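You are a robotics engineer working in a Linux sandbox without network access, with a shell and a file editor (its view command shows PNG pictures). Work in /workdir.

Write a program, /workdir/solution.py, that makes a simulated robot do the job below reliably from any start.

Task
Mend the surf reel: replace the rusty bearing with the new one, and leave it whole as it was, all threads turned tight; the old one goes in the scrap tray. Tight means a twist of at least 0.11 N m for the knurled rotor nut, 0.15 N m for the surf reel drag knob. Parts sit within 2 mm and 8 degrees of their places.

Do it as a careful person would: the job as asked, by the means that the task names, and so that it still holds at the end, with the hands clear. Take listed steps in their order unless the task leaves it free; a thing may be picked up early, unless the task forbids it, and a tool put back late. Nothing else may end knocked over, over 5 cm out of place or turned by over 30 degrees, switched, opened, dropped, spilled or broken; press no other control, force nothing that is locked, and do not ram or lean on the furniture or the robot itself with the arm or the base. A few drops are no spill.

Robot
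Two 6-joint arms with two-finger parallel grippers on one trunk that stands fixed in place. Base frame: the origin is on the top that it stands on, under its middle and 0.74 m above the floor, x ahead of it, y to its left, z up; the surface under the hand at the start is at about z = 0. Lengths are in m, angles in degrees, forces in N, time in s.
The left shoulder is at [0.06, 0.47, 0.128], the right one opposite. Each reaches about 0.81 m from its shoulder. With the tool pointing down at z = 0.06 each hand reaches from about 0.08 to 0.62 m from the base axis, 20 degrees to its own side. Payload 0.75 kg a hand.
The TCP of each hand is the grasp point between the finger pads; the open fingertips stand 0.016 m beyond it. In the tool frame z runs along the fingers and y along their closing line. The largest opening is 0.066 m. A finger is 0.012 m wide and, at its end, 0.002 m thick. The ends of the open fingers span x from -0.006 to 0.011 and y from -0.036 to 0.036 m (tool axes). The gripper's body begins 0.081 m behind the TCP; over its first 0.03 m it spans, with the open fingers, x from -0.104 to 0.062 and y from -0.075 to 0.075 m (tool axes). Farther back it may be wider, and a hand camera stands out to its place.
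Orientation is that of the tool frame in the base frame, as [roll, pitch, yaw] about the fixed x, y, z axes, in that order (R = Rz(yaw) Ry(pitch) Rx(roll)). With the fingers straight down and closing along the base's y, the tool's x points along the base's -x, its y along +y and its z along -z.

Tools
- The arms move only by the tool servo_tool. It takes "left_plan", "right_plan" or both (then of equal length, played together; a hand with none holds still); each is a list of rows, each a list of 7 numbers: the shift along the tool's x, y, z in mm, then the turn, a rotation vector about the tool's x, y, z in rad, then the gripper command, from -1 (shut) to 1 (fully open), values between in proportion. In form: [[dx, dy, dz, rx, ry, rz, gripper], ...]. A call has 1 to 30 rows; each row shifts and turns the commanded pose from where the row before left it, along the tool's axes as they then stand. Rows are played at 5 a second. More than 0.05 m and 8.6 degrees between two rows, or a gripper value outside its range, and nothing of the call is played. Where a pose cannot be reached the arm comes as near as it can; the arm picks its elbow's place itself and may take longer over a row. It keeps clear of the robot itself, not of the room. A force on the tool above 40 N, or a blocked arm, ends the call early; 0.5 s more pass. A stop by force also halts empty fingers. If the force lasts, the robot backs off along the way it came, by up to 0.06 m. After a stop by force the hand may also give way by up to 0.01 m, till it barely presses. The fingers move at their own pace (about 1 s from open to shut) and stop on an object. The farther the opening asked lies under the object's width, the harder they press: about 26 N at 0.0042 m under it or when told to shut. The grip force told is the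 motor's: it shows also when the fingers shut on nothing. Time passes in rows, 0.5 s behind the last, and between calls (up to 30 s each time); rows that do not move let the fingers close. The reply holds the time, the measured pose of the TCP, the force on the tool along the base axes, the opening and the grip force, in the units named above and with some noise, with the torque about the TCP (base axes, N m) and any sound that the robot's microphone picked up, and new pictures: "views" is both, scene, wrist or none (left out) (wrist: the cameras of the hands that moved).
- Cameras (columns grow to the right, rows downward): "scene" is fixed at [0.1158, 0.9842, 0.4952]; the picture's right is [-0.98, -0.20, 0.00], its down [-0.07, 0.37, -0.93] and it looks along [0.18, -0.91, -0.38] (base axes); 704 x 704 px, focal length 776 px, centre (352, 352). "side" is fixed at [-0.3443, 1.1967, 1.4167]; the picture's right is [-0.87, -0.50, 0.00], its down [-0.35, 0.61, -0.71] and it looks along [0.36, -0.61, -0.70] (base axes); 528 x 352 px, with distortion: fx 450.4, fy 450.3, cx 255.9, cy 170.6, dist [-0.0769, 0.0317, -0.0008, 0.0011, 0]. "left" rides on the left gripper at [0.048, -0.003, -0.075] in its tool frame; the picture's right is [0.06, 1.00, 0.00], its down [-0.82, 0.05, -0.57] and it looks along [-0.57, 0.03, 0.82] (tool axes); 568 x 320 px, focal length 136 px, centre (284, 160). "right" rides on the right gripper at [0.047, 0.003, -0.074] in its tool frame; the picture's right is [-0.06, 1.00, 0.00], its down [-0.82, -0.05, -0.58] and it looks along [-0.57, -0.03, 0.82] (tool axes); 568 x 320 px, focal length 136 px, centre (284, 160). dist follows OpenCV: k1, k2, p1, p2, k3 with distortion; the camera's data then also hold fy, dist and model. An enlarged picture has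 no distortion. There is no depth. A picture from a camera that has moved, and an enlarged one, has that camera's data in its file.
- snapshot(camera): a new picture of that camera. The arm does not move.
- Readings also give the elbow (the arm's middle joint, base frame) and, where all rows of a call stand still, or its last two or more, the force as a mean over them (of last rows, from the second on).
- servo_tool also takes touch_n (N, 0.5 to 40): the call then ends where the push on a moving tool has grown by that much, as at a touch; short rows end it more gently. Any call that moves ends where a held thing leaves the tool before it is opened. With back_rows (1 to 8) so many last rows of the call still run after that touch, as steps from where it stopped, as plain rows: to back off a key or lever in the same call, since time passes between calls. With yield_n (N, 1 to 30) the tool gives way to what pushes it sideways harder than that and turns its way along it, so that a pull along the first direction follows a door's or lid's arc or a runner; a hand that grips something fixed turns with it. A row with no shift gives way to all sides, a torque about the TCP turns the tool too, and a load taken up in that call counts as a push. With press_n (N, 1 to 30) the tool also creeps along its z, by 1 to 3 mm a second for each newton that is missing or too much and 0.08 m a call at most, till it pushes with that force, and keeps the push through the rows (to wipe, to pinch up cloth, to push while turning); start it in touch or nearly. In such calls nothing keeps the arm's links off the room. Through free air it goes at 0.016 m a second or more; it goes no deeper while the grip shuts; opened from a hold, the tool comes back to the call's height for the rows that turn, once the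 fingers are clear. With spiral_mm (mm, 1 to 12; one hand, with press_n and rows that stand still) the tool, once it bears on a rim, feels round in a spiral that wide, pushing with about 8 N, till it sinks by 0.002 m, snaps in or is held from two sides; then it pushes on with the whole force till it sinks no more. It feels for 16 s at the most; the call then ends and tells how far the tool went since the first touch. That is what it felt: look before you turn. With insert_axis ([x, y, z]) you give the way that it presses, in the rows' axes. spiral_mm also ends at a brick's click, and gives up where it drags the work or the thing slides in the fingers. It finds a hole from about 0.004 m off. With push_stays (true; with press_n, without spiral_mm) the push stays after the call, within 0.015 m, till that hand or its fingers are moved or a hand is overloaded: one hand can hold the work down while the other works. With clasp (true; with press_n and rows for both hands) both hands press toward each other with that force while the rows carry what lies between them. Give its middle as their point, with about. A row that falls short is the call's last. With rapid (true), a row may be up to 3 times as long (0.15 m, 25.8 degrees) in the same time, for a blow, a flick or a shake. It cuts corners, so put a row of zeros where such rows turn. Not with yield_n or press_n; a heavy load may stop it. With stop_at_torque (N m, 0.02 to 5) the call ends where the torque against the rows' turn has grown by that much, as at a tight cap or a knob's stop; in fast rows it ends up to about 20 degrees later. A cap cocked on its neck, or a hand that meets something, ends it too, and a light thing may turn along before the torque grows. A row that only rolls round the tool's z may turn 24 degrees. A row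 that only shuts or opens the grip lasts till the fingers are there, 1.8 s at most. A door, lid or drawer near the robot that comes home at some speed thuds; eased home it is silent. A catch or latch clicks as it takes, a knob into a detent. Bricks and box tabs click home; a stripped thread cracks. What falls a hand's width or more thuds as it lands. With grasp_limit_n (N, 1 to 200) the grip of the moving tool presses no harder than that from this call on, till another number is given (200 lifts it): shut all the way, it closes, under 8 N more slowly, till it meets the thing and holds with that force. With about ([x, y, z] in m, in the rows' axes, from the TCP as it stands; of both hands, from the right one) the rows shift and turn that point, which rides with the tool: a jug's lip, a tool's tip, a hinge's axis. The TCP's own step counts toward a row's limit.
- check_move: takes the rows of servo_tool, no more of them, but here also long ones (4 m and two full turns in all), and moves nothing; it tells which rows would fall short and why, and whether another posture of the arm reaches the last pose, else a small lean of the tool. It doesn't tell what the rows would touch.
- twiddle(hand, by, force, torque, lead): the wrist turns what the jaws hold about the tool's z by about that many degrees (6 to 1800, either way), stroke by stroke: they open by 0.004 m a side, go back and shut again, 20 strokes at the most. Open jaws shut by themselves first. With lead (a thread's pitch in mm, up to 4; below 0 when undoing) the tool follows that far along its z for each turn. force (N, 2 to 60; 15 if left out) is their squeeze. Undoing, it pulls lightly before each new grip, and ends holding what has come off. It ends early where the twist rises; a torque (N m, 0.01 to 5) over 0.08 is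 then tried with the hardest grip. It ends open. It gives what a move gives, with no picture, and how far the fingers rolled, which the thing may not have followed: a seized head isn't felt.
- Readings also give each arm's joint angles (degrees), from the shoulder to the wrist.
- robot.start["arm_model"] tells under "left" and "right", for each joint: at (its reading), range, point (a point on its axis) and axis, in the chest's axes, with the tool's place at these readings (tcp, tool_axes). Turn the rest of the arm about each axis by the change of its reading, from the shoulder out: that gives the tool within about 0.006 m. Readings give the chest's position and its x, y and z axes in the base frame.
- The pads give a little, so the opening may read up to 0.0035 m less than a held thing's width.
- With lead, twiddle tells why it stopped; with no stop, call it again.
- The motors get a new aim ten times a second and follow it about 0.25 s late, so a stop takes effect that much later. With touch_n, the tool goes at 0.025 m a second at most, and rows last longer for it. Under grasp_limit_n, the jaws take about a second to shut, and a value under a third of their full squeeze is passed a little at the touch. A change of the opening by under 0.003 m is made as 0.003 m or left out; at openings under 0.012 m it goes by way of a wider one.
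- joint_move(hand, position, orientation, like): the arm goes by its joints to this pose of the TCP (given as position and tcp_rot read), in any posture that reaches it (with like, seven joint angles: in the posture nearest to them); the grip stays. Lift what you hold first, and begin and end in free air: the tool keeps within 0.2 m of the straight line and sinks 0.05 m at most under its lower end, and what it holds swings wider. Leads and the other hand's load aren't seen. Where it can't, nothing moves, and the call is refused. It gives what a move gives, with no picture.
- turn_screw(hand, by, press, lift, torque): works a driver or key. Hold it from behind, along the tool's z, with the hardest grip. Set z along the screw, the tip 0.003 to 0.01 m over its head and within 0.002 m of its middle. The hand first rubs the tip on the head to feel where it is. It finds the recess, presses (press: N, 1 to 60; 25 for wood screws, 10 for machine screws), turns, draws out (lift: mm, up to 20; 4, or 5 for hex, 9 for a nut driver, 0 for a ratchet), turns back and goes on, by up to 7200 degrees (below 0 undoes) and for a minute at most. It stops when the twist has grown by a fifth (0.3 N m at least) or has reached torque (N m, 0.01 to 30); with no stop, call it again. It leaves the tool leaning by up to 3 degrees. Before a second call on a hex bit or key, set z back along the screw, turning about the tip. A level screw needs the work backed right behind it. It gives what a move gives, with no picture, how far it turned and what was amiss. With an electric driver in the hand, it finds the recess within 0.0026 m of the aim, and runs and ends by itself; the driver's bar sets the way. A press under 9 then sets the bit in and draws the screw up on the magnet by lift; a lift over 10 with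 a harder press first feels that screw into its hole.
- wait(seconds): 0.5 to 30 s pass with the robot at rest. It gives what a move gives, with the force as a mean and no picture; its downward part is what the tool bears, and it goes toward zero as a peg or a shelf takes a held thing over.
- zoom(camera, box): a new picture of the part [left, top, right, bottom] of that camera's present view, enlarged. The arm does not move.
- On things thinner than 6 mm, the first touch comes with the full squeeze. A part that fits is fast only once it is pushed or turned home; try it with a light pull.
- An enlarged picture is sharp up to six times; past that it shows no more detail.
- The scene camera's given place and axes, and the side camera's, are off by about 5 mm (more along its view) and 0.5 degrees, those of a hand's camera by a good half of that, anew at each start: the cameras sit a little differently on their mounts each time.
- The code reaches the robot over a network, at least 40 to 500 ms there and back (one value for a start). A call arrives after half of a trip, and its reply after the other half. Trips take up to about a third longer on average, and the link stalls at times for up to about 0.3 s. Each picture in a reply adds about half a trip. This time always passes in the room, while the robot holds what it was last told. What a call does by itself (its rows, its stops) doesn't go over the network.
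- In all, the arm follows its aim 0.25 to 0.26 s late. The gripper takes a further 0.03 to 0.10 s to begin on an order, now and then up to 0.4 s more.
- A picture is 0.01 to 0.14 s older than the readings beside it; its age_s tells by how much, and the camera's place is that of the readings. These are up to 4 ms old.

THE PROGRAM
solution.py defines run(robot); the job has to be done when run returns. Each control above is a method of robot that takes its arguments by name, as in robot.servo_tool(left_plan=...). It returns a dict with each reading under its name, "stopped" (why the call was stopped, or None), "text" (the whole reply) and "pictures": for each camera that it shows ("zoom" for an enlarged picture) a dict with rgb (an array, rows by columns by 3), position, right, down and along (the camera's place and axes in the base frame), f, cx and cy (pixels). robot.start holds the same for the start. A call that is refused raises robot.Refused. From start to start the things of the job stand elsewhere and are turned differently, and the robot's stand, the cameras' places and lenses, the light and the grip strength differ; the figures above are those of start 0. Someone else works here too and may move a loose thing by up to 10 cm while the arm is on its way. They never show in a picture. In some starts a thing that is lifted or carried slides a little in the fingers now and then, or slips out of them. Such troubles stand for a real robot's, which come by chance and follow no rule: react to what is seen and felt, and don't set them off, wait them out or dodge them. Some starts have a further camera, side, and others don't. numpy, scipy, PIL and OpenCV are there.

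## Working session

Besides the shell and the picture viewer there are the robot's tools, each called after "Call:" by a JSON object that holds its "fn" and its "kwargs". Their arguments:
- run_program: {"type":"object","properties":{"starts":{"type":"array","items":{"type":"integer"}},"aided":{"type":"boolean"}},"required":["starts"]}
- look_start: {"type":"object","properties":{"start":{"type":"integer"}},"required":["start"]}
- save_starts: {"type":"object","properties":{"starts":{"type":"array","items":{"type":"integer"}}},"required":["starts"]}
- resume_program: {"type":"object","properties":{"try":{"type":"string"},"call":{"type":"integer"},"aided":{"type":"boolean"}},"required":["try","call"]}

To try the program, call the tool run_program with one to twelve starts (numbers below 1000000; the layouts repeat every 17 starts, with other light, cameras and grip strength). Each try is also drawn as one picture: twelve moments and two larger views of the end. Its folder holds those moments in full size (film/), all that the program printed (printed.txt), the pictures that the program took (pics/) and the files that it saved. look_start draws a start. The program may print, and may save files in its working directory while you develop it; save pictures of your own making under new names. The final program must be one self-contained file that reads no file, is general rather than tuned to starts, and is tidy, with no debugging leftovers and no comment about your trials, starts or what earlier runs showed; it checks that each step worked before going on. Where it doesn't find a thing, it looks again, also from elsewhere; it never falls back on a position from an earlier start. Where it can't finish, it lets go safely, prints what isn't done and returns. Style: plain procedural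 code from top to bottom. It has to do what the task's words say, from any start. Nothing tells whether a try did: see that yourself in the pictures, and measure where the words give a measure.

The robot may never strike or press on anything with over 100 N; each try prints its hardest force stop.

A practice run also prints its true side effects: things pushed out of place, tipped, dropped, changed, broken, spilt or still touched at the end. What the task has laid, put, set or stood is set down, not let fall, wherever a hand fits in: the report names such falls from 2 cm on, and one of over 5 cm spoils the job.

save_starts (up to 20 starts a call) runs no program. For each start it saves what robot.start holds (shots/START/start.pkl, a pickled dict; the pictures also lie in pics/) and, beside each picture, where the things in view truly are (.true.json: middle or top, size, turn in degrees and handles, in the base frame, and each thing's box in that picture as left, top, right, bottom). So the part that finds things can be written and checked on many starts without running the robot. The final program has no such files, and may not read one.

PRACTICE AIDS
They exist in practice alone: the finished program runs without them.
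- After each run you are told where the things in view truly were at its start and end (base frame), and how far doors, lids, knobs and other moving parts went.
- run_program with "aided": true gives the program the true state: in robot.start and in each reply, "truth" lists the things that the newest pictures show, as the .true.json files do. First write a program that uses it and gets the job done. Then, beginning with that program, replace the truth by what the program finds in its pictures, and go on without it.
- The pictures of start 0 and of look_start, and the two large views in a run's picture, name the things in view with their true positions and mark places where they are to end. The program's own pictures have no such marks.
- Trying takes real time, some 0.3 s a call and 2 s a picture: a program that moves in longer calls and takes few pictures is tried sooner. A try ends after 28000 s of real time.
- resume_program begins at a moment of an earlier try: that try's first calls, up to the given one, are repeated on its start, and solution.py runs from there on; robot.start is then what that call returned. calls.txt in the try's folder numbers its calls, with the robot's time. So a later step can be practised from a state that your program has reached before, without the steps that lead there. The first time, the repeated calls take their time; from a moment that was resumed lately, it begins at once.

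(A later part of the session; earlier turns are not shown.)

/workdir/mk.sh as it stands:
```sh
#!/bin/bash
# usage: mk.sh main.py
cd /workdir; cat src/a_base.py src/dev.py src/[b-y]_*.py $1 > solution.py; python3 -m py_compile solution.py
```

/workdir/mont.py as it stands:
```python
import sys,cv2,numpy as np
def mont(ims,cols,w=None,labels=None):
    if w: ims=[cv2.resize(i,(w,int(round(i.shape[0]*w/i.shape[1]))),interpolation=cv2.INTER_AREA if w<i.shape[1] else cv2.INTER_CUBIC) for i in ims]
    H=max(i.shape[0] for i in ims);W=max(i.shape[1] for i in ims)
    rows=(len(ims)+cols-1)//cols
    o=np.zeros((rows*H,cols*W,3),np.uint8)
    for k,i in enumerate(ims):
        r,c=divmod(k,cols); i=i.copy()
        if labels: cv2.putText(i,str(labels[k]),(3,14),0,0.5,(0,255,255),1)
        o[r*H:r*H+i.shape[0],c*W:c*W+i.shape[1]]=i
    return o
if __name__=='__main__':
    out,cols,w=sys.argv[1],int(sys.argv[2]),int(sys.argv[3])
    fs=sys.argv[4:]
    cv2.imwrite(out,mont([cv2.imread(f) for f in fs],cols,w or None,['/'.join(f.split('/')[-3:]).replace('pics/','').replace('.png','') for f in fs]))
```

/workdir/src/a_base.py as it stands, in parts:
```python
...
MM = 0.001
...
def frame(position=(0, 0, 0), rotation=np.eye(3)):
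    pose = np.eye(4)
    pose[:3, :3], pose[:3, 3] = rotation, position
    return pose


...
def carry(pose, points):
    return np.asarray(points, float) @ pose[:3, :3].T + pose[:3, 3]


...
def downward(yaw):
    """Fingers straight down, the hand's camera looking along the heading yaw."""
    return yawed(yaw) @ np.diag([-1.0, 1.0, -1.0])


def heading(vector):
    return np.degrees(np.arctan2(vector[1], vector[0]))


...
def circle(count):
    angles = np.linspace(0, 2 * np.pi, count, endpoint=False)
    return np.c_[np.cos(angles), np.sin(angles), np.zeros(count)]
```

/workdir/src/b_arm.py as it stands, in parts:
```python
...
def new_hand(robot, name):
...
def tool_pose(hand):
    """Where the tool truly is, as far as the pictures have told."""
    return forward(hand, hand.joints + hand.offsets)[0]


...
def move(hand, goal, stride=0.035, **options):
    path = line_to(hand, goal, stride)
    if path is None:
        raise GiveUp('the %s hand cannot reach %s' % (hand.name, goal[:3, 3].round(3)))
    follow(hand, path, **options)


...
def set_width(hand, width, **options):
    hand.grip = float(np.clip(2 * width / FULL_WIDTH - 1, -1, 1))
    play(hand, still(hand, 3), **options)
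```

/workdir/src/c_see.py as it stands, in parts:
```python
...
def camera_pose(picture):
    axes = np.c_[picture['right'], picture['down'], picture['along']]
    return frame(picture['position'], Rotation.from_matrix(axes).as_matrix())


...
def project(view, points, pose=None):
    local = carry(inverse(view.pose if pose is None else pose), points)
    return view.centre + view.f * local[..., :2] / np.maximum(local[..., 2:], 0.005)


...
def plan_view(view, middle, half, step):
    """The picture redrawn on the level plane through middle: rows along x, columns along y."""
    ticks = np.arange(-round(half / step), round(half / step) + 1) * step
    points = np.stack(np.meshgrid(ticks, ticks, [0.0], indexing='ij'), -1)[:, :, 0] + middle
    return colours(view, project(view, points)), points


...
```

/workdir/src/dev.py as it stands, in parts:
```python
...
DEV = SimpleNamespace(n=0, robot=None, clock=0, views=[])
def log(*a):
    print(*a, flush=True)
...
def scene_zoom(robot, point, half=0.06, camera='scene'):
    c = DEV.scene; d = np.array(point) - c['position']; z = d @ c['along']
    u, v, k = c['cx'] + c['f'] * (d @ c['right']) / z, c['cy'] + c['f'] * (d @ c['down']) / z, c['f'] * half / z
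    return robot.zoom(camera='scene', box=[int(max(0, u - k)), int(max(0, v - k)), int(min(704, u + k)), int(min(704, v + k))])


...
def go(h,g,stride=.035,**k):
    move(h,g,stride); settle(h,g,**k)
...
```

```bash
cd /workdir; grep -v "^     T\|settled\|^down" runs/014_start1/printed.txt | cut -c1-170 | head -90; ls runs/014_start1/pics/*zoom.png | wc -l; python3 mont.py v/a.png 4 400 $(ls runs/014_start1/pics/*zoom.png | tail -24)
```

```text
mount right [-2.3 -2.1  0.5] [ 0.05 -0.02  0.11] 0.83
plate match 0.66 [ 0.29  -0.184] 0.0
stand fit 2 45 60 0 [-1.7 -0.4  0.2] [ 0.52 -0.42 -1.51]
stand fit 2 47 53 96 [ 0.2 -0.1  0.1] [0.02 0.04 0.01]
stand [ 0.2923 -0.1814  0.    ] 1.4995616283850235 [-0.   -0.06 -0.05  0.04 -0.55  0.  ]
stand fit 3 31 48 98 [ 0.8 -0.5 -0.5] [ 0.05  0.04 -0.02]
grab t 22.0 p [ 292.8 -182.2  187.1] tilt [ 0.4 -0.2] yaw -88.5 F [4.8, 4.4, 0.3] T [-0.05, 0.11, 0.03] w 0.006 33.0  []
grab t 31.4 p [ 292.7 -183.3  187.9] tilt [ 0.3 -0.2] yaw -88.6 F [4.8, 4.3, 0.1] T [-0.05, 0.01, -0.03] w 0.006 33.0  []
grab t 40.6 p [ 292.5 -183.4  188.8] tilt [ 0.3 -0.2] yaw -88.4 F [3.3, 2.5, -0.7] T [-0.03, 0.03, 0.0] w 0.006 32.5  []
grab t 50.5 p [ 292.7 -183.6  189.8] tilt [ 0.4 -0.2] yaw -88.4 F [3.0, 2.7, 0.0] T [-0.01, 0.06, -0.02] w 0.006 32.7  []
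grab t 59.8 p [ 292.8 -183.5  190.9] tilt [ 0.4 -0.2] yaw -88.3 F [3.0, 2.7, 0.3] T [-0.02, 0.02, 0.0] w 0.006 33.2  []
grab t 69.2 p [ 292.6 -183.4  191.6] tilt [ 0.5 -0.1] yaw -88.3 F [4.3, 3.7, -0.2] T [-0.06, 0.07, 0.0] w 0.006 33.5  []
grab t 78.5 p [ 292.6 -183.7  192.6] tilt [ 0.5 -0.2] yaw -88.4 F [4.0, 3.4, 1.1] T [-0.03, -0.03, -0.01] w 0.006 33.0  []
    surf reel drag knob ([0.29, -0.18, 0.172], [0.039, 0.039, 0.018], 90.0, 0, [0.163, 0.182])
    reel rotor ([0.275, -0.18, 0.114], [0.094, 0.079, 0.064], -90.0, 0, [0.082, 0.146])
tug t 83.5 p [ 292.5 -181.   194.9] tilt [ 0.1 -0. ] yaw -268.6 F [7.4, 7.6, -20.2] T [0.28, -0.16, 0.0] w 0.006 32.9  []
grab t 91.7 p [ 292.8 -182.2  193.7] tilt [ 0.5 -0. ] yaw -88.5 F [3.5, 3.7, 1.2] T [0.0, 0.02, -0.02] w 0.006 33.1  []
    surf reel drag knob ([0.29, -0.18, 0.173], [0.039, 0.039, 0.018], -91.0, 0, [0.164, 0.182])
    reel rotor ([0.275, -0.18, 0.114], [0.094, 0.079, 0.064], -90.0, 0, [0.082, 0.146])
tug t 96.6 p [ 292.8 -182.   195.5] tilt [ 0.2 -0.2] yaw -268.8 F [7.0, 5.9, -15.5] T [0.25, -0.16, 0.02] w 0.006 32.7  []
grab t 104.7 p [ 292.4 -182.5  194.9] tilt [ 0.4 -0.1] yaw -88.3 F [4.0, 3.1, 0.7] T [-0.02, -0.04, -0.03] w 0.006 33.5  []
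    surf reel drag knob ([0.29, -0.18, 0.174], [0.039, 0.039, 0.018], 90.0, 1, [0.164, 0.183])
    reel rotor ([0.275, -0.18, 0.114], [0.094, 0.079, 0.064], -90.0, 0, [0.082, 0.146])
tug t 109.7 p [ 290.5 -182.7  201.5] tilt [ 0.1 -0.4] yaw -268.6 F [-0.6, -0.6, -0.9] T [0.09, 0.01, 0.01] w 0.006 33.1  []
OFF after 1620
lifted t 111.8 p [ 290.7 -182.2  219.3] tilt [-0.  -0.5] yaw -268.4 F [0.0, -0.1, -2.0] T [0.05, -0.05, -0.03] w 0.006 33.4  []
stand fit 5 31 33 62 [-1.6 -1.1 -0.4] [ 0.19 -0.14  0.1 ]
grab t 144.4 p [ 292.  -180.2  170.2] tilt [-0.  -0.2] yaw -268.8 F [-3.8, -2.3, -0.5] T [0.06, -0.01, 0.04] w 0.0559 32.7  []
lifted t 149.4 p [ 293.5 -180.3  236.7] tilt [-0.1 -0.1] yaw -268.8 F [0.1, 0.2, -2.2] T [0.06, -0.03, 0.02] w 0.0559 33.0  []
stand fit 8 33 49 0 [-1.   0.4  0.4] [-0.15 -0.18 -0.01]
grab t 194.8 p [ 290.5 -177.8  152.7] tilt [-0.1 -0.1] yaw -268.6 F [0.1, 0.5, 5.8] T [0.0, 0.02, 0.0] w 0.0177 32.9  []
lifted t 198.7 p [ 290.5 -178.7  200.5] tilt [-0.3  0. ] yaw -268.5 F [0.2, 0.3, -2.5] T [0.06, -0.05, 0.01] w 0.0177 33.1  []
stand fit 11 29 62 0 [ 0.2  0.7 -0.3] [-0.07 -0.15 -0.02]
grab t 236.5 p [ 291.1 -180.9  143.1] tilt [-0.1  0.1] yaw -88.4 F [-0.4, 0.5, 6.5] T [-0.07, 0.14, 0.0] w 0.0234 33.0  []
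grab t 245.6 p [ 291.1 -181.6  142.2] tilt [-0.4 -0.3] yaw -88.5 F [-1.8, -1.3, 0.2] T [0.1, -0.12, -0.01] w 0.0237 33.0  []
grab t 254.2 p [ 291.2 -181.8  142.4] tilt [-0.4 -0.4] yaw -88.3 F [-2.1, -1.9, 0.5] T [0.09, -0.05, 0.03] w 0.0237 33.0  []
grab t 262.5 p [ 291.  -181.8  142.7] tilt [-0.4 -0.4] yaw -88.5 F [-0.1, -0.8, 1.7] T [-0.06, 0.09, 0.01] w 0.0237 32.7  []
grab t 270.9 p [ 291.  -182.   143.1] tilt [-0.4 -0.5] yaw -88.4 F [-0.8, 0.3, 2.1] T [-0.04, 0.17, -0.01] w 0.0239 32.6  []
grab t 279.0 p [ 291.2 -182.2  143.7] tilt [-0.4 -0.6] yaw -88.3 F [-1.8, -1.5, 1.2] T [-0.02, 0.0, 0.04] w 0.0239 32.7  []
grab t 287.1 p [ 291.  -181.8  144.1] tilt [-0.4 -0.5] yaw -88.5 F [-0.7, -0.7, 2.5] T [-0.03, 0.07, 0.02] w 0.0239 33.1  []
grab t 295.1 p [ 291.  -182.3  144.9] tilt [-0.5 -0.6] yaw -88.5 F [-2.5, -2.4, 0.3] T [0.06, -0.02, 0.03] w 0.0239 33.0  []
grab t 303.2 p [ 291.  -182.4  145.7] tilt [-0.5 -0.7] yaw -88.4 F [-2.8, -1.6, -0.6] T [0.06, -0.05, -0.02] w 0.0239 32.8  []
grab t 311.5 p [ 291.  -182.2  146.2] tilt [-0.6 -0.7] yaw -88.6 F [-1.9, -0.7, 0.0] T [0.03, -0.03, 0.02] w 0.0239 32.9  []
grab t 319.7 p [ 291.  -181.3  146.7] tilt [-0.5 -0.6] yaw -88.6 F [-1.8, -1.2, 1.3] T [0.02, -0.02, 0.03] w 0.0237 33.1  []
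grab t 327.9 p [ 291.2 -181.8  147.6] tilt [-0.6 -0.7] yaw -88.5 F [-1.9, -1.6, 3.4] T [-0.08, 0.13, 0.02] w 0.0237 33.0  []
grab t 336.1 p [ 291.2 -182.1  148.3] tilt [-0.6 -0.8] yaw -88.4 F [-2.9, -2.5, -0.8] T [0.05, 0.01, 0.0] w 0.0237 33.1  []
grab t 344.4 p [ 291.3 -182.3  149.3] tilt [-0.7 -0.6] yaw -88.5 F [0.1, 0.3, 0.5] T [0.05, -0.03, 0.01] w 0.0237 32.9  []
    knurled rotor nut ([0.29, -0.18, 0.137], [0.025, 0.025, 0.01], -119.0, 1, [0.132, 0.142])
    reel rotor ([0.275, -0.18, 0.114], [0.094, 0.079, 0.064], -90.0, 0, [0.082, 0.146])
tug t 349.4 p [ 291.4 -181.9  160. ] tilt [-0.3 -0.3] yaw -268.8 F [-0.5, 0.8, -2.3] T [0.06, -0.01, 0.0] w 0.0237 32.7  []
OFF after 2520
lifted t 352.7 p [ 292.3 -181.1  201.1] tilt [-0.2 -0.2] yaw -268.9 F [0.5, -0.7, -1.2] T [0.05, -0.03, 0.0] w 0.0237 33.2  []
stand fit 13 47 60 0 [0.2 0.3 0.1] [ 0.    0.15 -0.01]
stand fit 15 33 47 0 [-0.  -1.2  0.5] [0.06 0.02 0.06]
    reel rotor ([0.275, -0.18, 0.114], [0.094, 0.079, 0.064], -90.0, 0, [0.082, 0.146])
at rotor t 406.9 p [ 292.1 -179.3  125. ] tilt [-0.1 -0.2] yaw -268.2 F [-1.3, -1.5, 0.8] T [-0.05, 0.05, 0.0] w 0.0538 0.0  []
grab t 408.5 p [ 291.  -178.1  124.7] tilt [-0.1 -0.2] yaw -267.9 F [-2.0, -0.6, -0.2] T [0.0, 0.01, 0.01] w 0.0468 33.1  []
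    reel rotor ([0.276, -0.179, 0.114], [0.094, 0.079, 0.064], -91.0, 0, [0.082, 0.146])
lifted t 411.3 p [ 291.1 -179.1  139.2] tilt [-0.4 -0.2] yaw -267.8 F [0.2, 0.8, -2.5] T [0.03, -0.04, 0.0] w 0.0468 33.4  []
    reel rotor ([0.276, -0.18, 0.129], [0.094, 0.079, 0.064], -91.0, 0, [0.097, 0.161])
lifted t 414.5 p [ 291.4 -178.8  170.1] tilt [-0.5 -0.2] yaw -267.8 F [0.4, 0.3, -1.9] T [0.04, -0.04, -0.01] w 0.0468 33.0  []
    reel rotor ([0.276, -0.179, 0.16], [0.094, 0.079, 0.064], -91.0, 0, [0.127, 0.192])
lifted t 418.8 p [ 293.1 -178.9  225.7] tilt [-0.2  0. ] yaw -268.3 F [-0.9, 0.5, -1.6] T [0.06, -0.01, -0.03] w 0.0468 32.9  []
    reel rotor ([0.278, -0.179, 0.215], [0.094, 0.079, 0.064], -92.0, 0, [0.183, 0.247])
stand fit 20 46 68 0 [ 0.1  1.4 -0.9] [-0.12 -0.16 -0.09]
stand fit 22 47 74 0 [ 0.5 -0.3  0.5] [0.01 0.24 0.04]
stand fit 24 45 65 0 [-0.7 -0.6  0.3] [ 0.08 -0.1   0.09]
38
```

View /workdir/v/a.png

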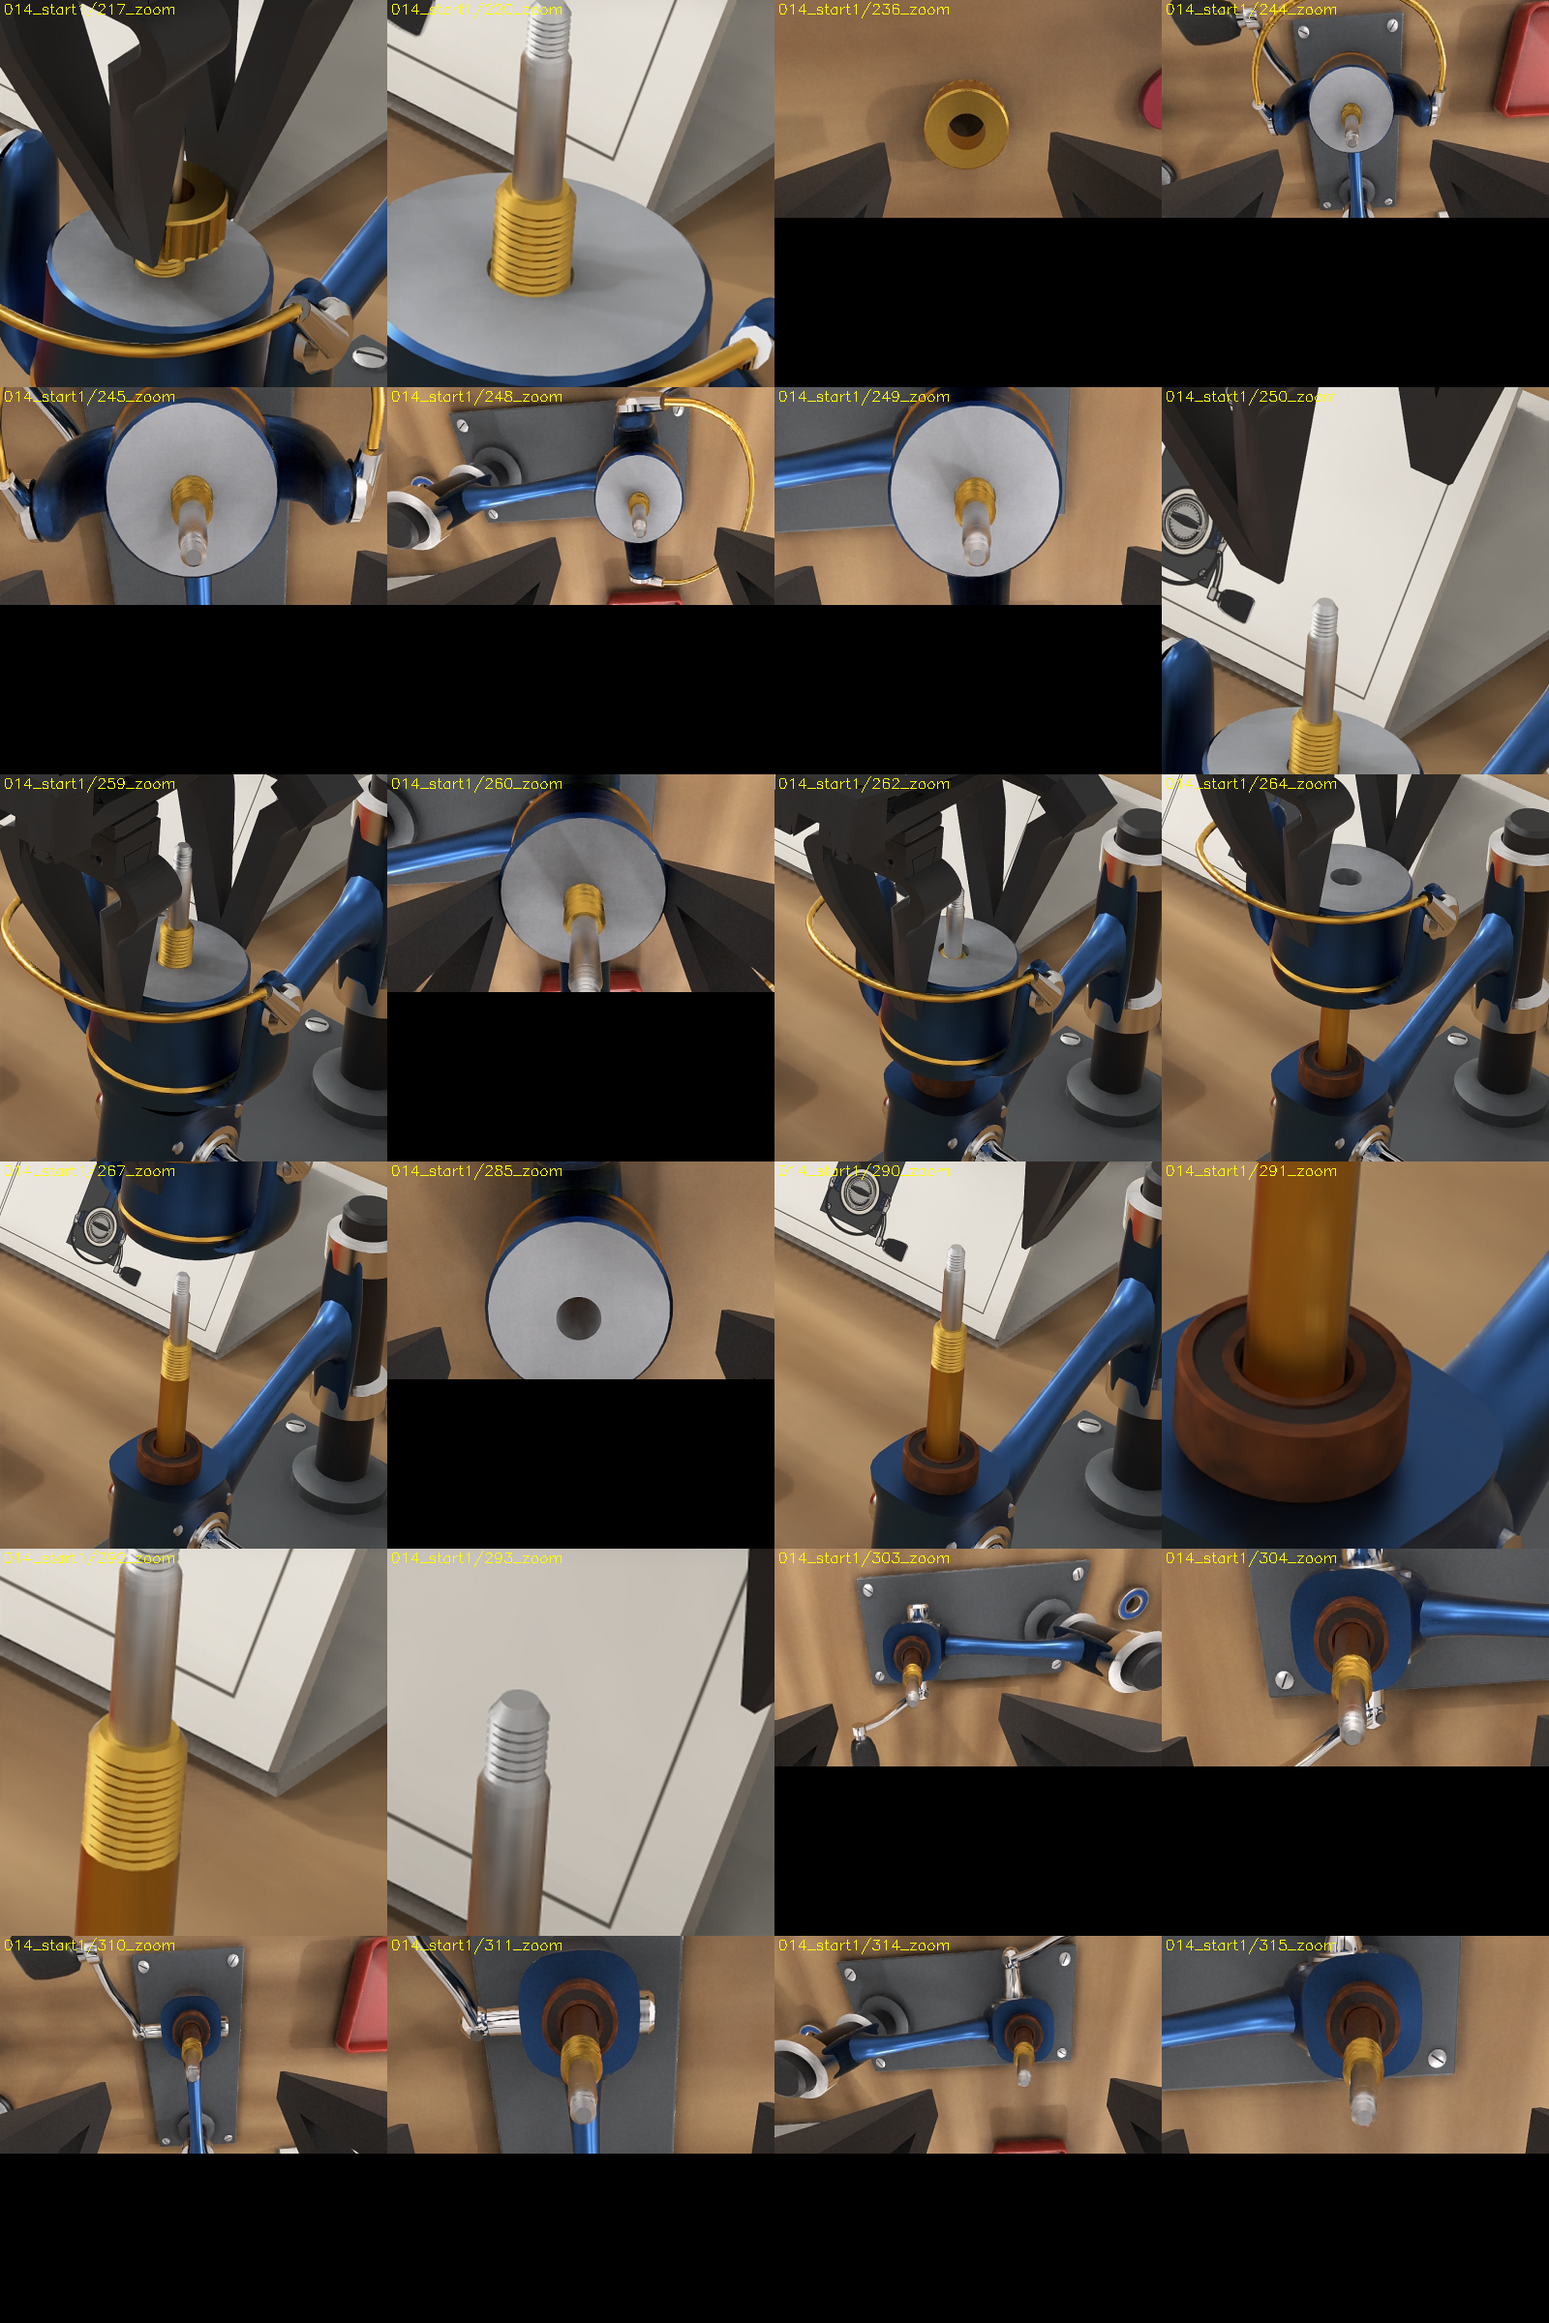

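```bash
cd /workdir
cat > x4.py <<'EOF'
def run(robot):
    DEV.robot=robot; DEV.scene=robot.start['pictures']['scene']
    R, L = new_hand(robot,'right'), new_hand(robot,'left')
    log(DEV.scene['position'],DEV.scene['along'])
    out=[]
    p=np.array([.2,.45,.2])
    a=heading(p-DEV.scene['position'])
    for yaw,w in ((a+90,.066),(a+90,.03),(a+135,.066),(a+180,.066),(a+180,.033),(a+180,0.0),(a+45,.066)):
        set_width(L,w); go(L,frame(p,downward(yaw)),across=2*MM,height=3*MM)
        z=scene_zoom(robot,p+[0,0,.1],.16); out.append((tool_pose(L),z['pictures']['zoom']))
    pickle.dump(out,open('grip.pkl','wb'))
    move(L,frame([.3,.47,.33],downward(0)))
EOF
./mk.sh x4.py; python3 - <<'EOF'
import pickle
for s in range(17):
    c=pickle.load(open(f'/workdir/shots/{s}/start.pkl','rb'))['pictures']['scene']; print(s,c['position'],c['along'],round(c['f']))
EOF
```

```text
0 [0.1158 0.9842 0.4952] [ 0.1839 -0.9084 -0.3755] 776
1 [-0.216  -0.5571  0.5648] [ 0.6234  0.6618 -0.4165] 935
2 [-0.4797  0.7398  0.3811] [ 0.7914 -0.5895 -0.1616] 750
3 [-0.2292 -0.5235  0.4031] [ 0.651   0.7248 -0.2257] 802
4 [-0.2691 -0.5143  0.5157] [ 0.6652  0.6745 -0.3202] 873
5 [-0.4852  0.4515  0.3517] [ 0.8827 -0.4424 -0.1589] 781
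6 [-0.352  -0.5216  0.4709] [ 0.6807  0.6693 -0.2978] 799
7 [-0.0665  1.2354  0.7177] [ 0.2988 -0.855  -0.424 ] 967
8 [-0.845   1.285   0.6233] [ 0.6398 -0.731  -0.2373] 967
9 [-0.3311  0.6157  0.496 ] [ 0.7225 -0.6111 -0.3233] 696
10 [-0.5154 -0.4878  0.4571] [ 0.7998  0.5329 -0.2764] 774
11 [-0.1708 -0.5074  0.5556] [ 0.4882  0.7499 -0.4464] 809
12 [0.1164 0.9997 0.3913] [ 0.1673 -0.9606 -0.222 ] 871
13 [0.3253 0.7275 0.498 ] [-0.1376 -0.9114 -0.3878] 830
14 [0.3427 0.9217 0.561 ] [-0.1982 -0.8563 -0.477 ] 752
15 [-0.2428  1.3417  0.6536] [ 0.3682 -0.8618 -0.349 ] 967
16 [-0.2961  1.7107  0.5888] [ 0.2717 -0.9361 -0.2235] 967
```

Call:
{"fn": "run_program", "kwargs": {"starts": [0], "aided": true}}

```text
start 0: the program ran to its end; ended at 84 s after 57 calls; force stops 0; side effects: none; picture: runs/015_start0/film.png
truly, at the start (base frame, m): new bearing middle [0.229, -0.115, 0.005], turned 141.0 degrees; reel rotor middle [0.225, 0.02, 0.114], turned -90.0 degrees; surf reel spool middle [0.24, 0.02, 0.141], turned -90.0 degrees; surf reel drag knob middle [0.24, 0.02, 0.169], turned -90.0 degrees; scrap top [0.24, 0.21, 0.004], turned -90.0 degrees; scrap tray middle [0.24, 0.21, 0.012], turned -90.0 degrees; leaflet middle [0.529, 0.33, 0.133], turned -96.0 degrees
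truly, at the end (base frame, m): new bearing middle [0.229, -0.115, 0.005], turned 141.0 degrees; reel rotor middle [0.225, 0.02, 0.114], turned -90.0 degrees; surf reel spool middle [0.24, 0.02, 0.141], turned -90.0 degrees; surf reel drag knob middle [0.24, 0.02, 0.169], turned -90.0 degrees; scrap top [0.24, 0.21, 0.004], turned -90.0 degrees; leaflet middle [0.529, 0.33, 0.133], turned -96.0 degrees; scrap tray middle [0.24, 0.21, 0.012], turned -90.0 degrees; yellow ferrule cap middle [0.295, 0.76, 0.009], turned 90.0 degrees; winding check middle [0.195, 0.76, 0.005], turned -90.0 degrees
[0.1158 0.9842 0.4952] [ 0.1839 -0.9084 -0.3755]
settled 8 [ 0.6 -0.  -1.9] [ 0.1  0.4 -0. ]
settled 1 [ 0.4 -0.5  0.2] [0.4 0.4 0.1]
settled 4 [-1.3  0.2 -0.7] [ 0.2 -0.6  0.3]
settled 5 [ 0.6 -1.6  0.1] [ 0.2 -0.4 -0.1]
settled 2 [ 1.2 -0.5 -1.6] [0.1 0.6 0.4]
NOT settled [-1.  -0.5  2. ] [-0.2 -1.1 -0.2]
settled 7 [-1.1  0.  -0.2] [ 0.2 -0.6 -0. ]
```

```bash
cd /workdir; cat > lib.py <<'EOF'
# offline access to the library
import glob
for f in ['src/a_base.py','src/dev.py']+sorted(glob.glob('/workdir/src/[b-y]_*.py')):
    exec(compile(open('/workdir/'+f if not f.startswith('/') else f).read(),f,'exec'))
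def loadview(p):
    d=pickle.load(open(p,'rb')); d['rgb']=d['rgb'].astype(np.float32); return SimpleNamespace(**d)
def picview(p):
    return SimpleNamespace(rgb=np.asarray(p['rgb'],np.float32),pose=camera_pose(p),f=p['f'],centre=np.array([p['cx'],p['cy']])-.5)
def bgr(v,s=1):
    return cv2.resize(np.ascontiguousarray(np.clip(np.nan_to_num(v[:,:,::-1]),0,255).astype(np.uint8)),None,fx=s,fy=s,interpolation=cv2.INTER_CUBIC)
EOF
cat > t.py <<'EOF'
from lib import *
out=pickle.load(open('runs/015_start0/grip.pkl','rb'))
ims=[]
for k,(T,p) in enumerate(out):
    v=picview(p); im=bgr(np.clip(v.rgb*1.5,0,255))
    ax=0 if k<2 else 1
    if k not in(2,6):
      for a in range(-120,121,20):
        for z in range(-220,21,20):
            q=np.zeros(3); q[ax]=a*MM; q[2]=z*MM
            u=project(v,carry(T,q)); cv2.circle(im,tuple(int(x) for x in u),2,(0,0,255) if a==0 or z==0 else (0,255,255) if a%100 and z%100 else (255,0,255),-1)
    ims.append(cv2.resize(im,(640,640)))
cv2.imwrite('v/a.png',np.vstack([np.hstack([ims[0],ims[2],ims[6]]),np.hstack(ims[3:6])]))
EOF
python3 t.py
```

```text
(no output)
```

View /workdir/v/a.png

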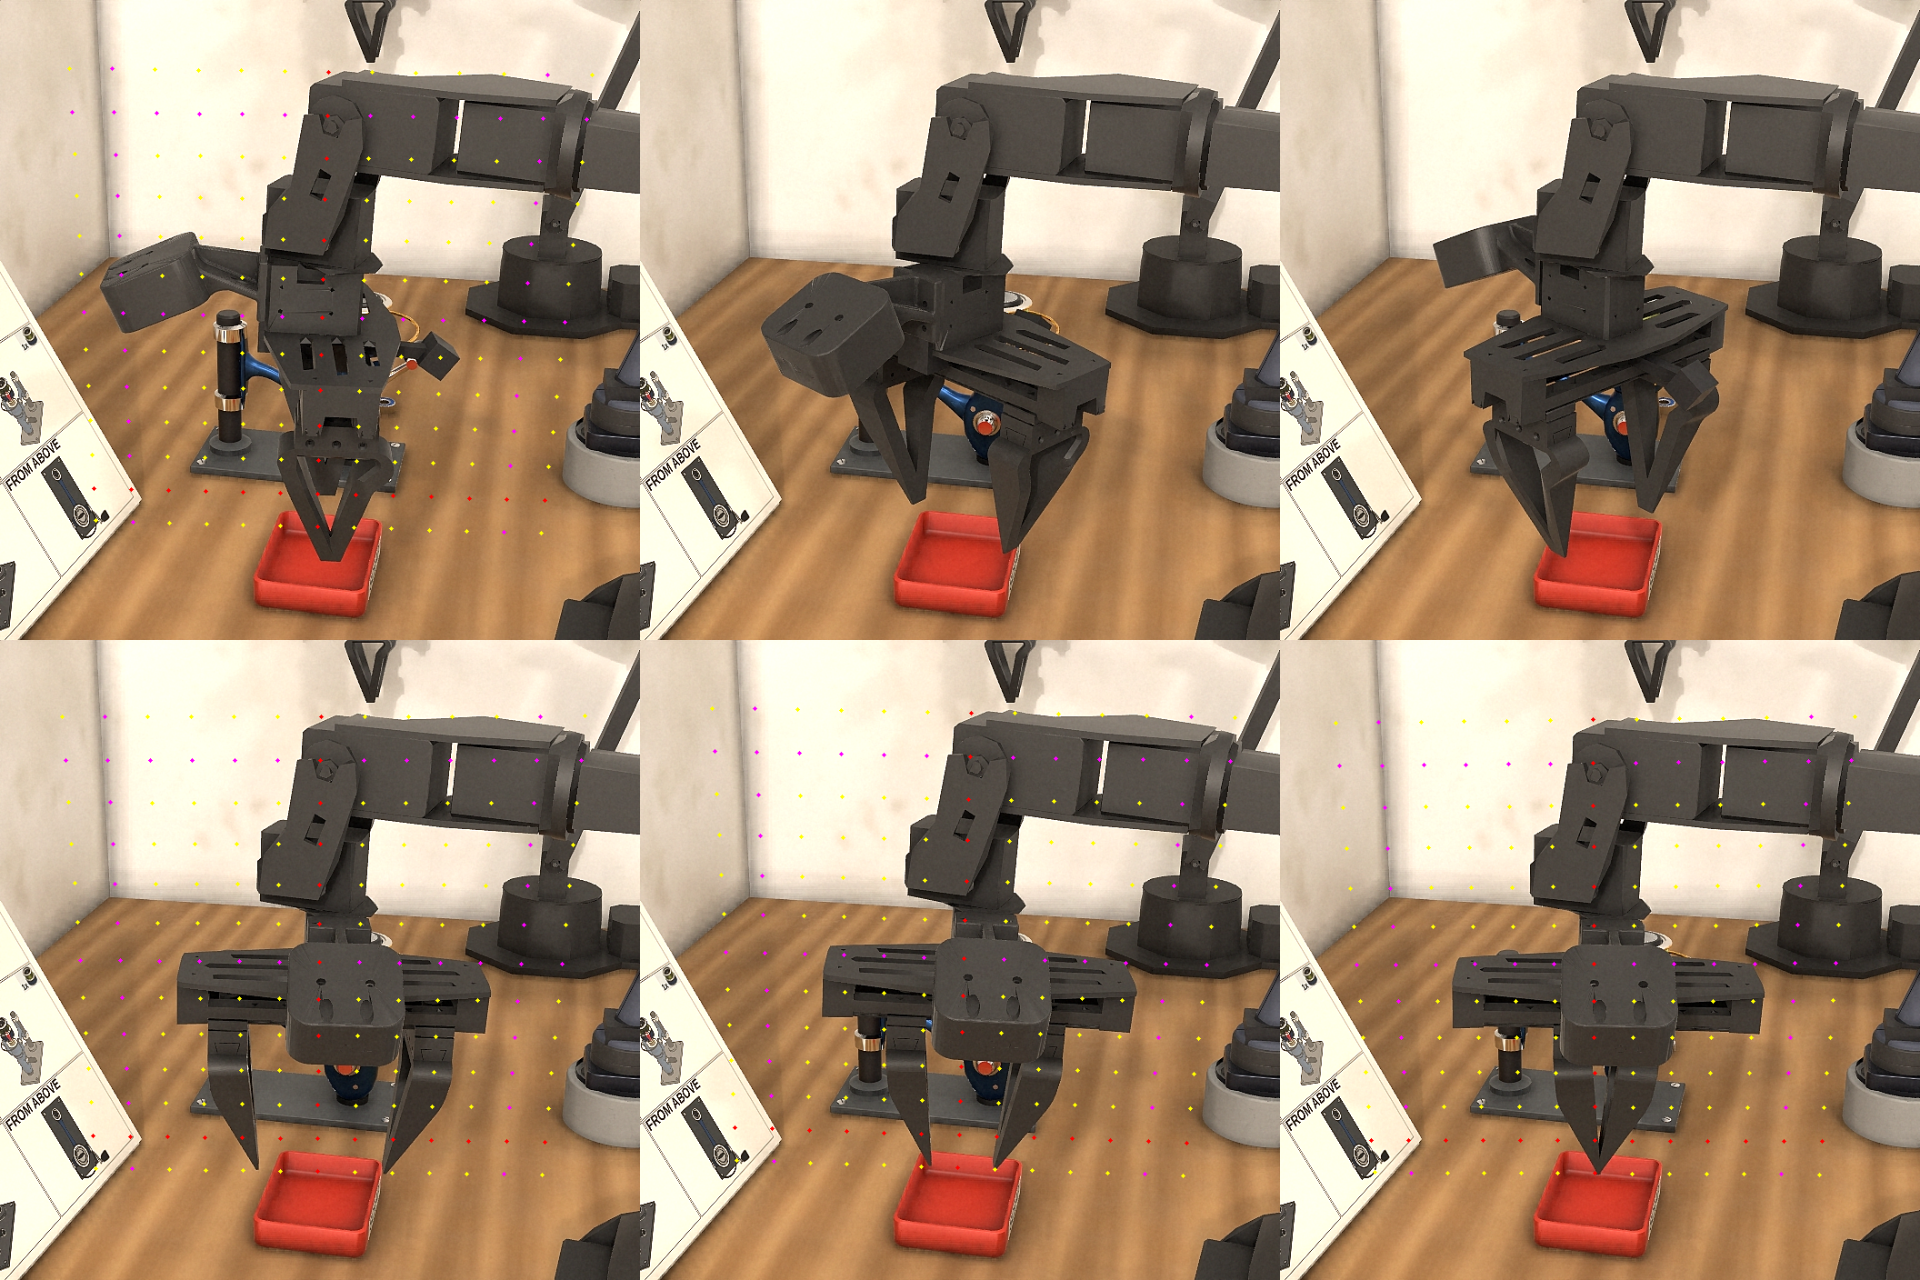

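```bash
cd /workdir
cat > t.py <<'EOF'
from lib import *
ims=[]
for run in ('014_start1','011_start1'):
  for p in sorted(glob.glob(f'runs/{run}/views/*.pkl')):
    v=loadview(p); im=cv2.resize(bgr(v.rgb),(284,160)); cv2.putText(im,run[:3]+p[-7:-4]+' z%d'%(v.tool[2,3]*1000),(2,14),0,.5,(0,255,255),1); ims.append(im)
while len(ims)%6: ims.append(ims[0]*0)
cv2.imwrite('v/a.png',np.vstack([np.hstack(ims[i:i+6]) for i in range(0,len(ims),6)]))
EOF
python3 t.py
```

```text
(no output)
```

View /workdir/v/a.png

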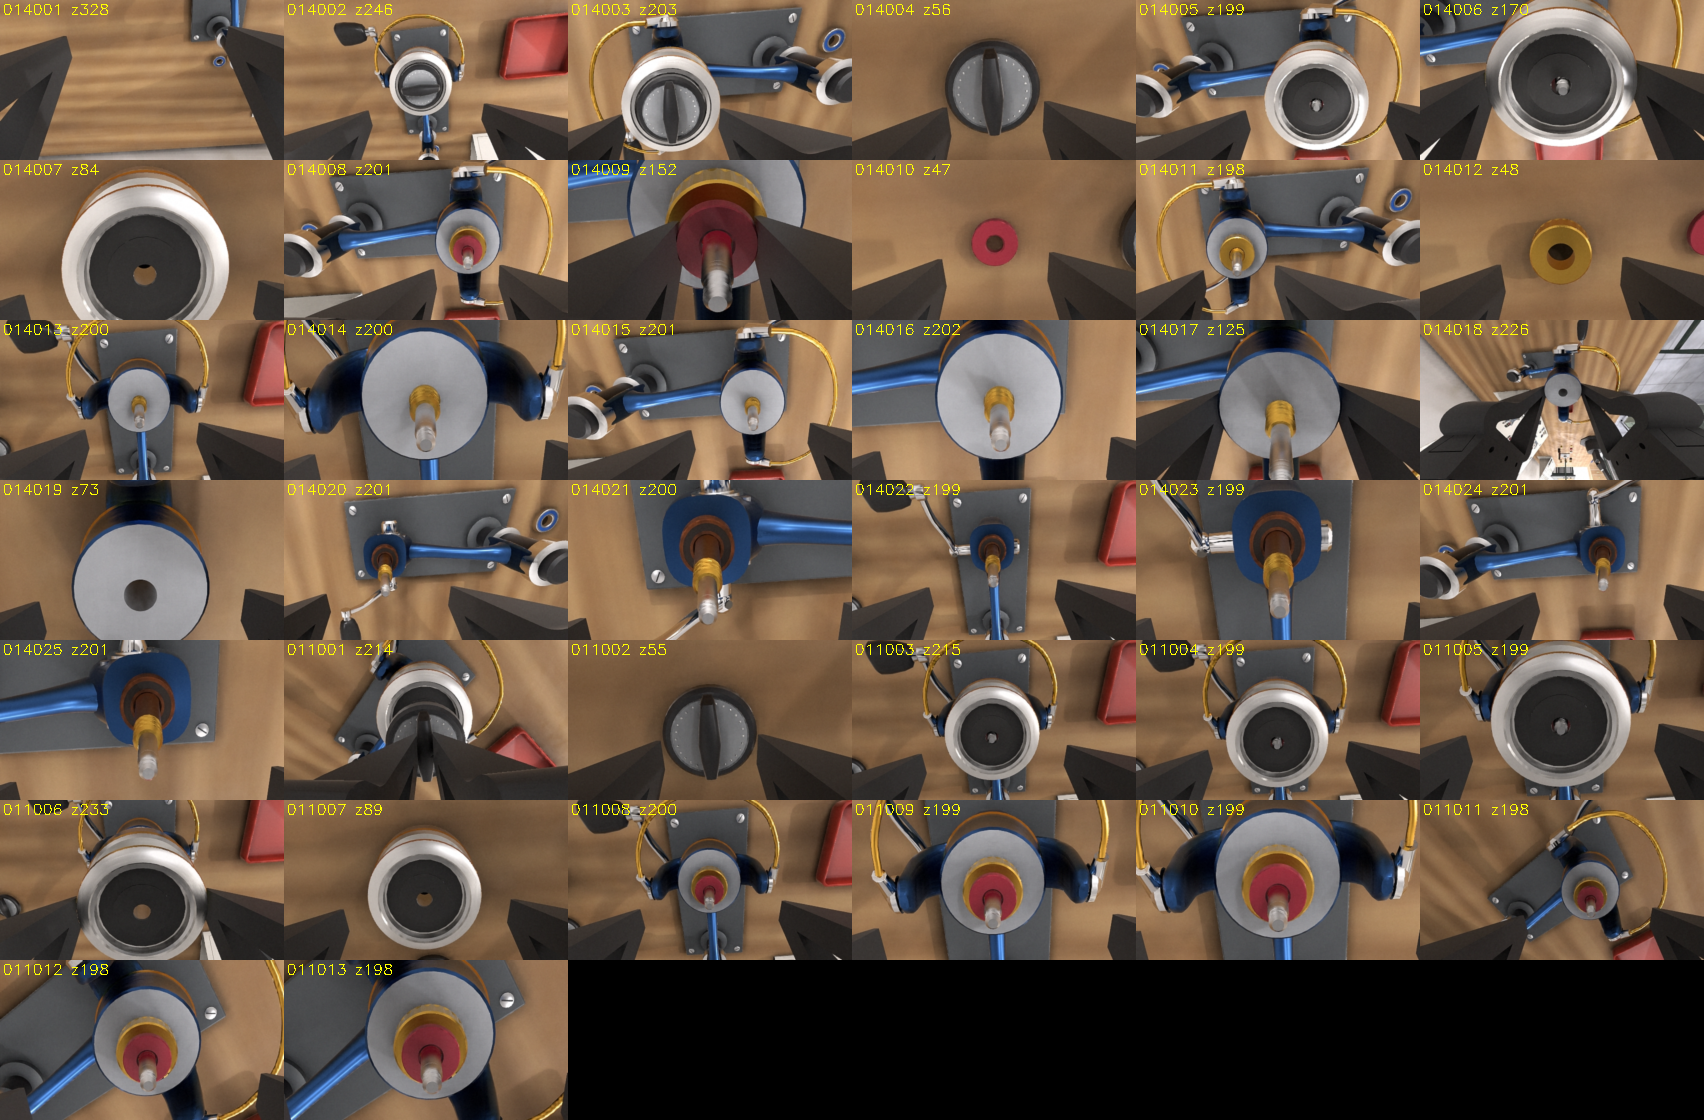

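```bash
cd /workdir; cat > t.py <<'EOF'
from lib import *
stand=pickle.load(open('runs/014_start1/s7.pkl','rb'))['stand']
L=lambda n,run='014_start1': loadview(f'runs/{run}/views/{n:03d}.pkl')
items=[(L(4),[.38,-.40,.0074],25),(L(7),[.30,-.40,.0477],35),(L(10),[.383,-.47,.004],15),(L(12),[.38,-.53,.010],15),(L(19),[.28,-.518,.042],30),(L(14),carry(stand,[0,0,.124]),30),(L(23),carry(stand,[0,0,.090]),25),(L(20),[.484,-.165,.009],20),(L(23),carry(stand,[0,0,.168]),10)]
ims=[]
for v,c,half in items:
    rgb,pts=plan_view(v,np.array(c),half*MM,half*MM/250); im=bgr(rgb)
    for k in range(-half,half+1):
        p=int(250+k*250/half); n=10 if k%5==0 else 4
        cv2.line(im,(p,250-n),(p,250+n),(0,255,0),1); cv2.line(im,(250-n,p),(250+n,p),(0,255,0),1)
    ims.append(im)
cv2.imwrite('v/a.png',np.vstack([np.hstack(ims[i:i+3]) for i in range(0,len(ims),3)]))
EOF
python3 t.py
```

```text
(no output)
```

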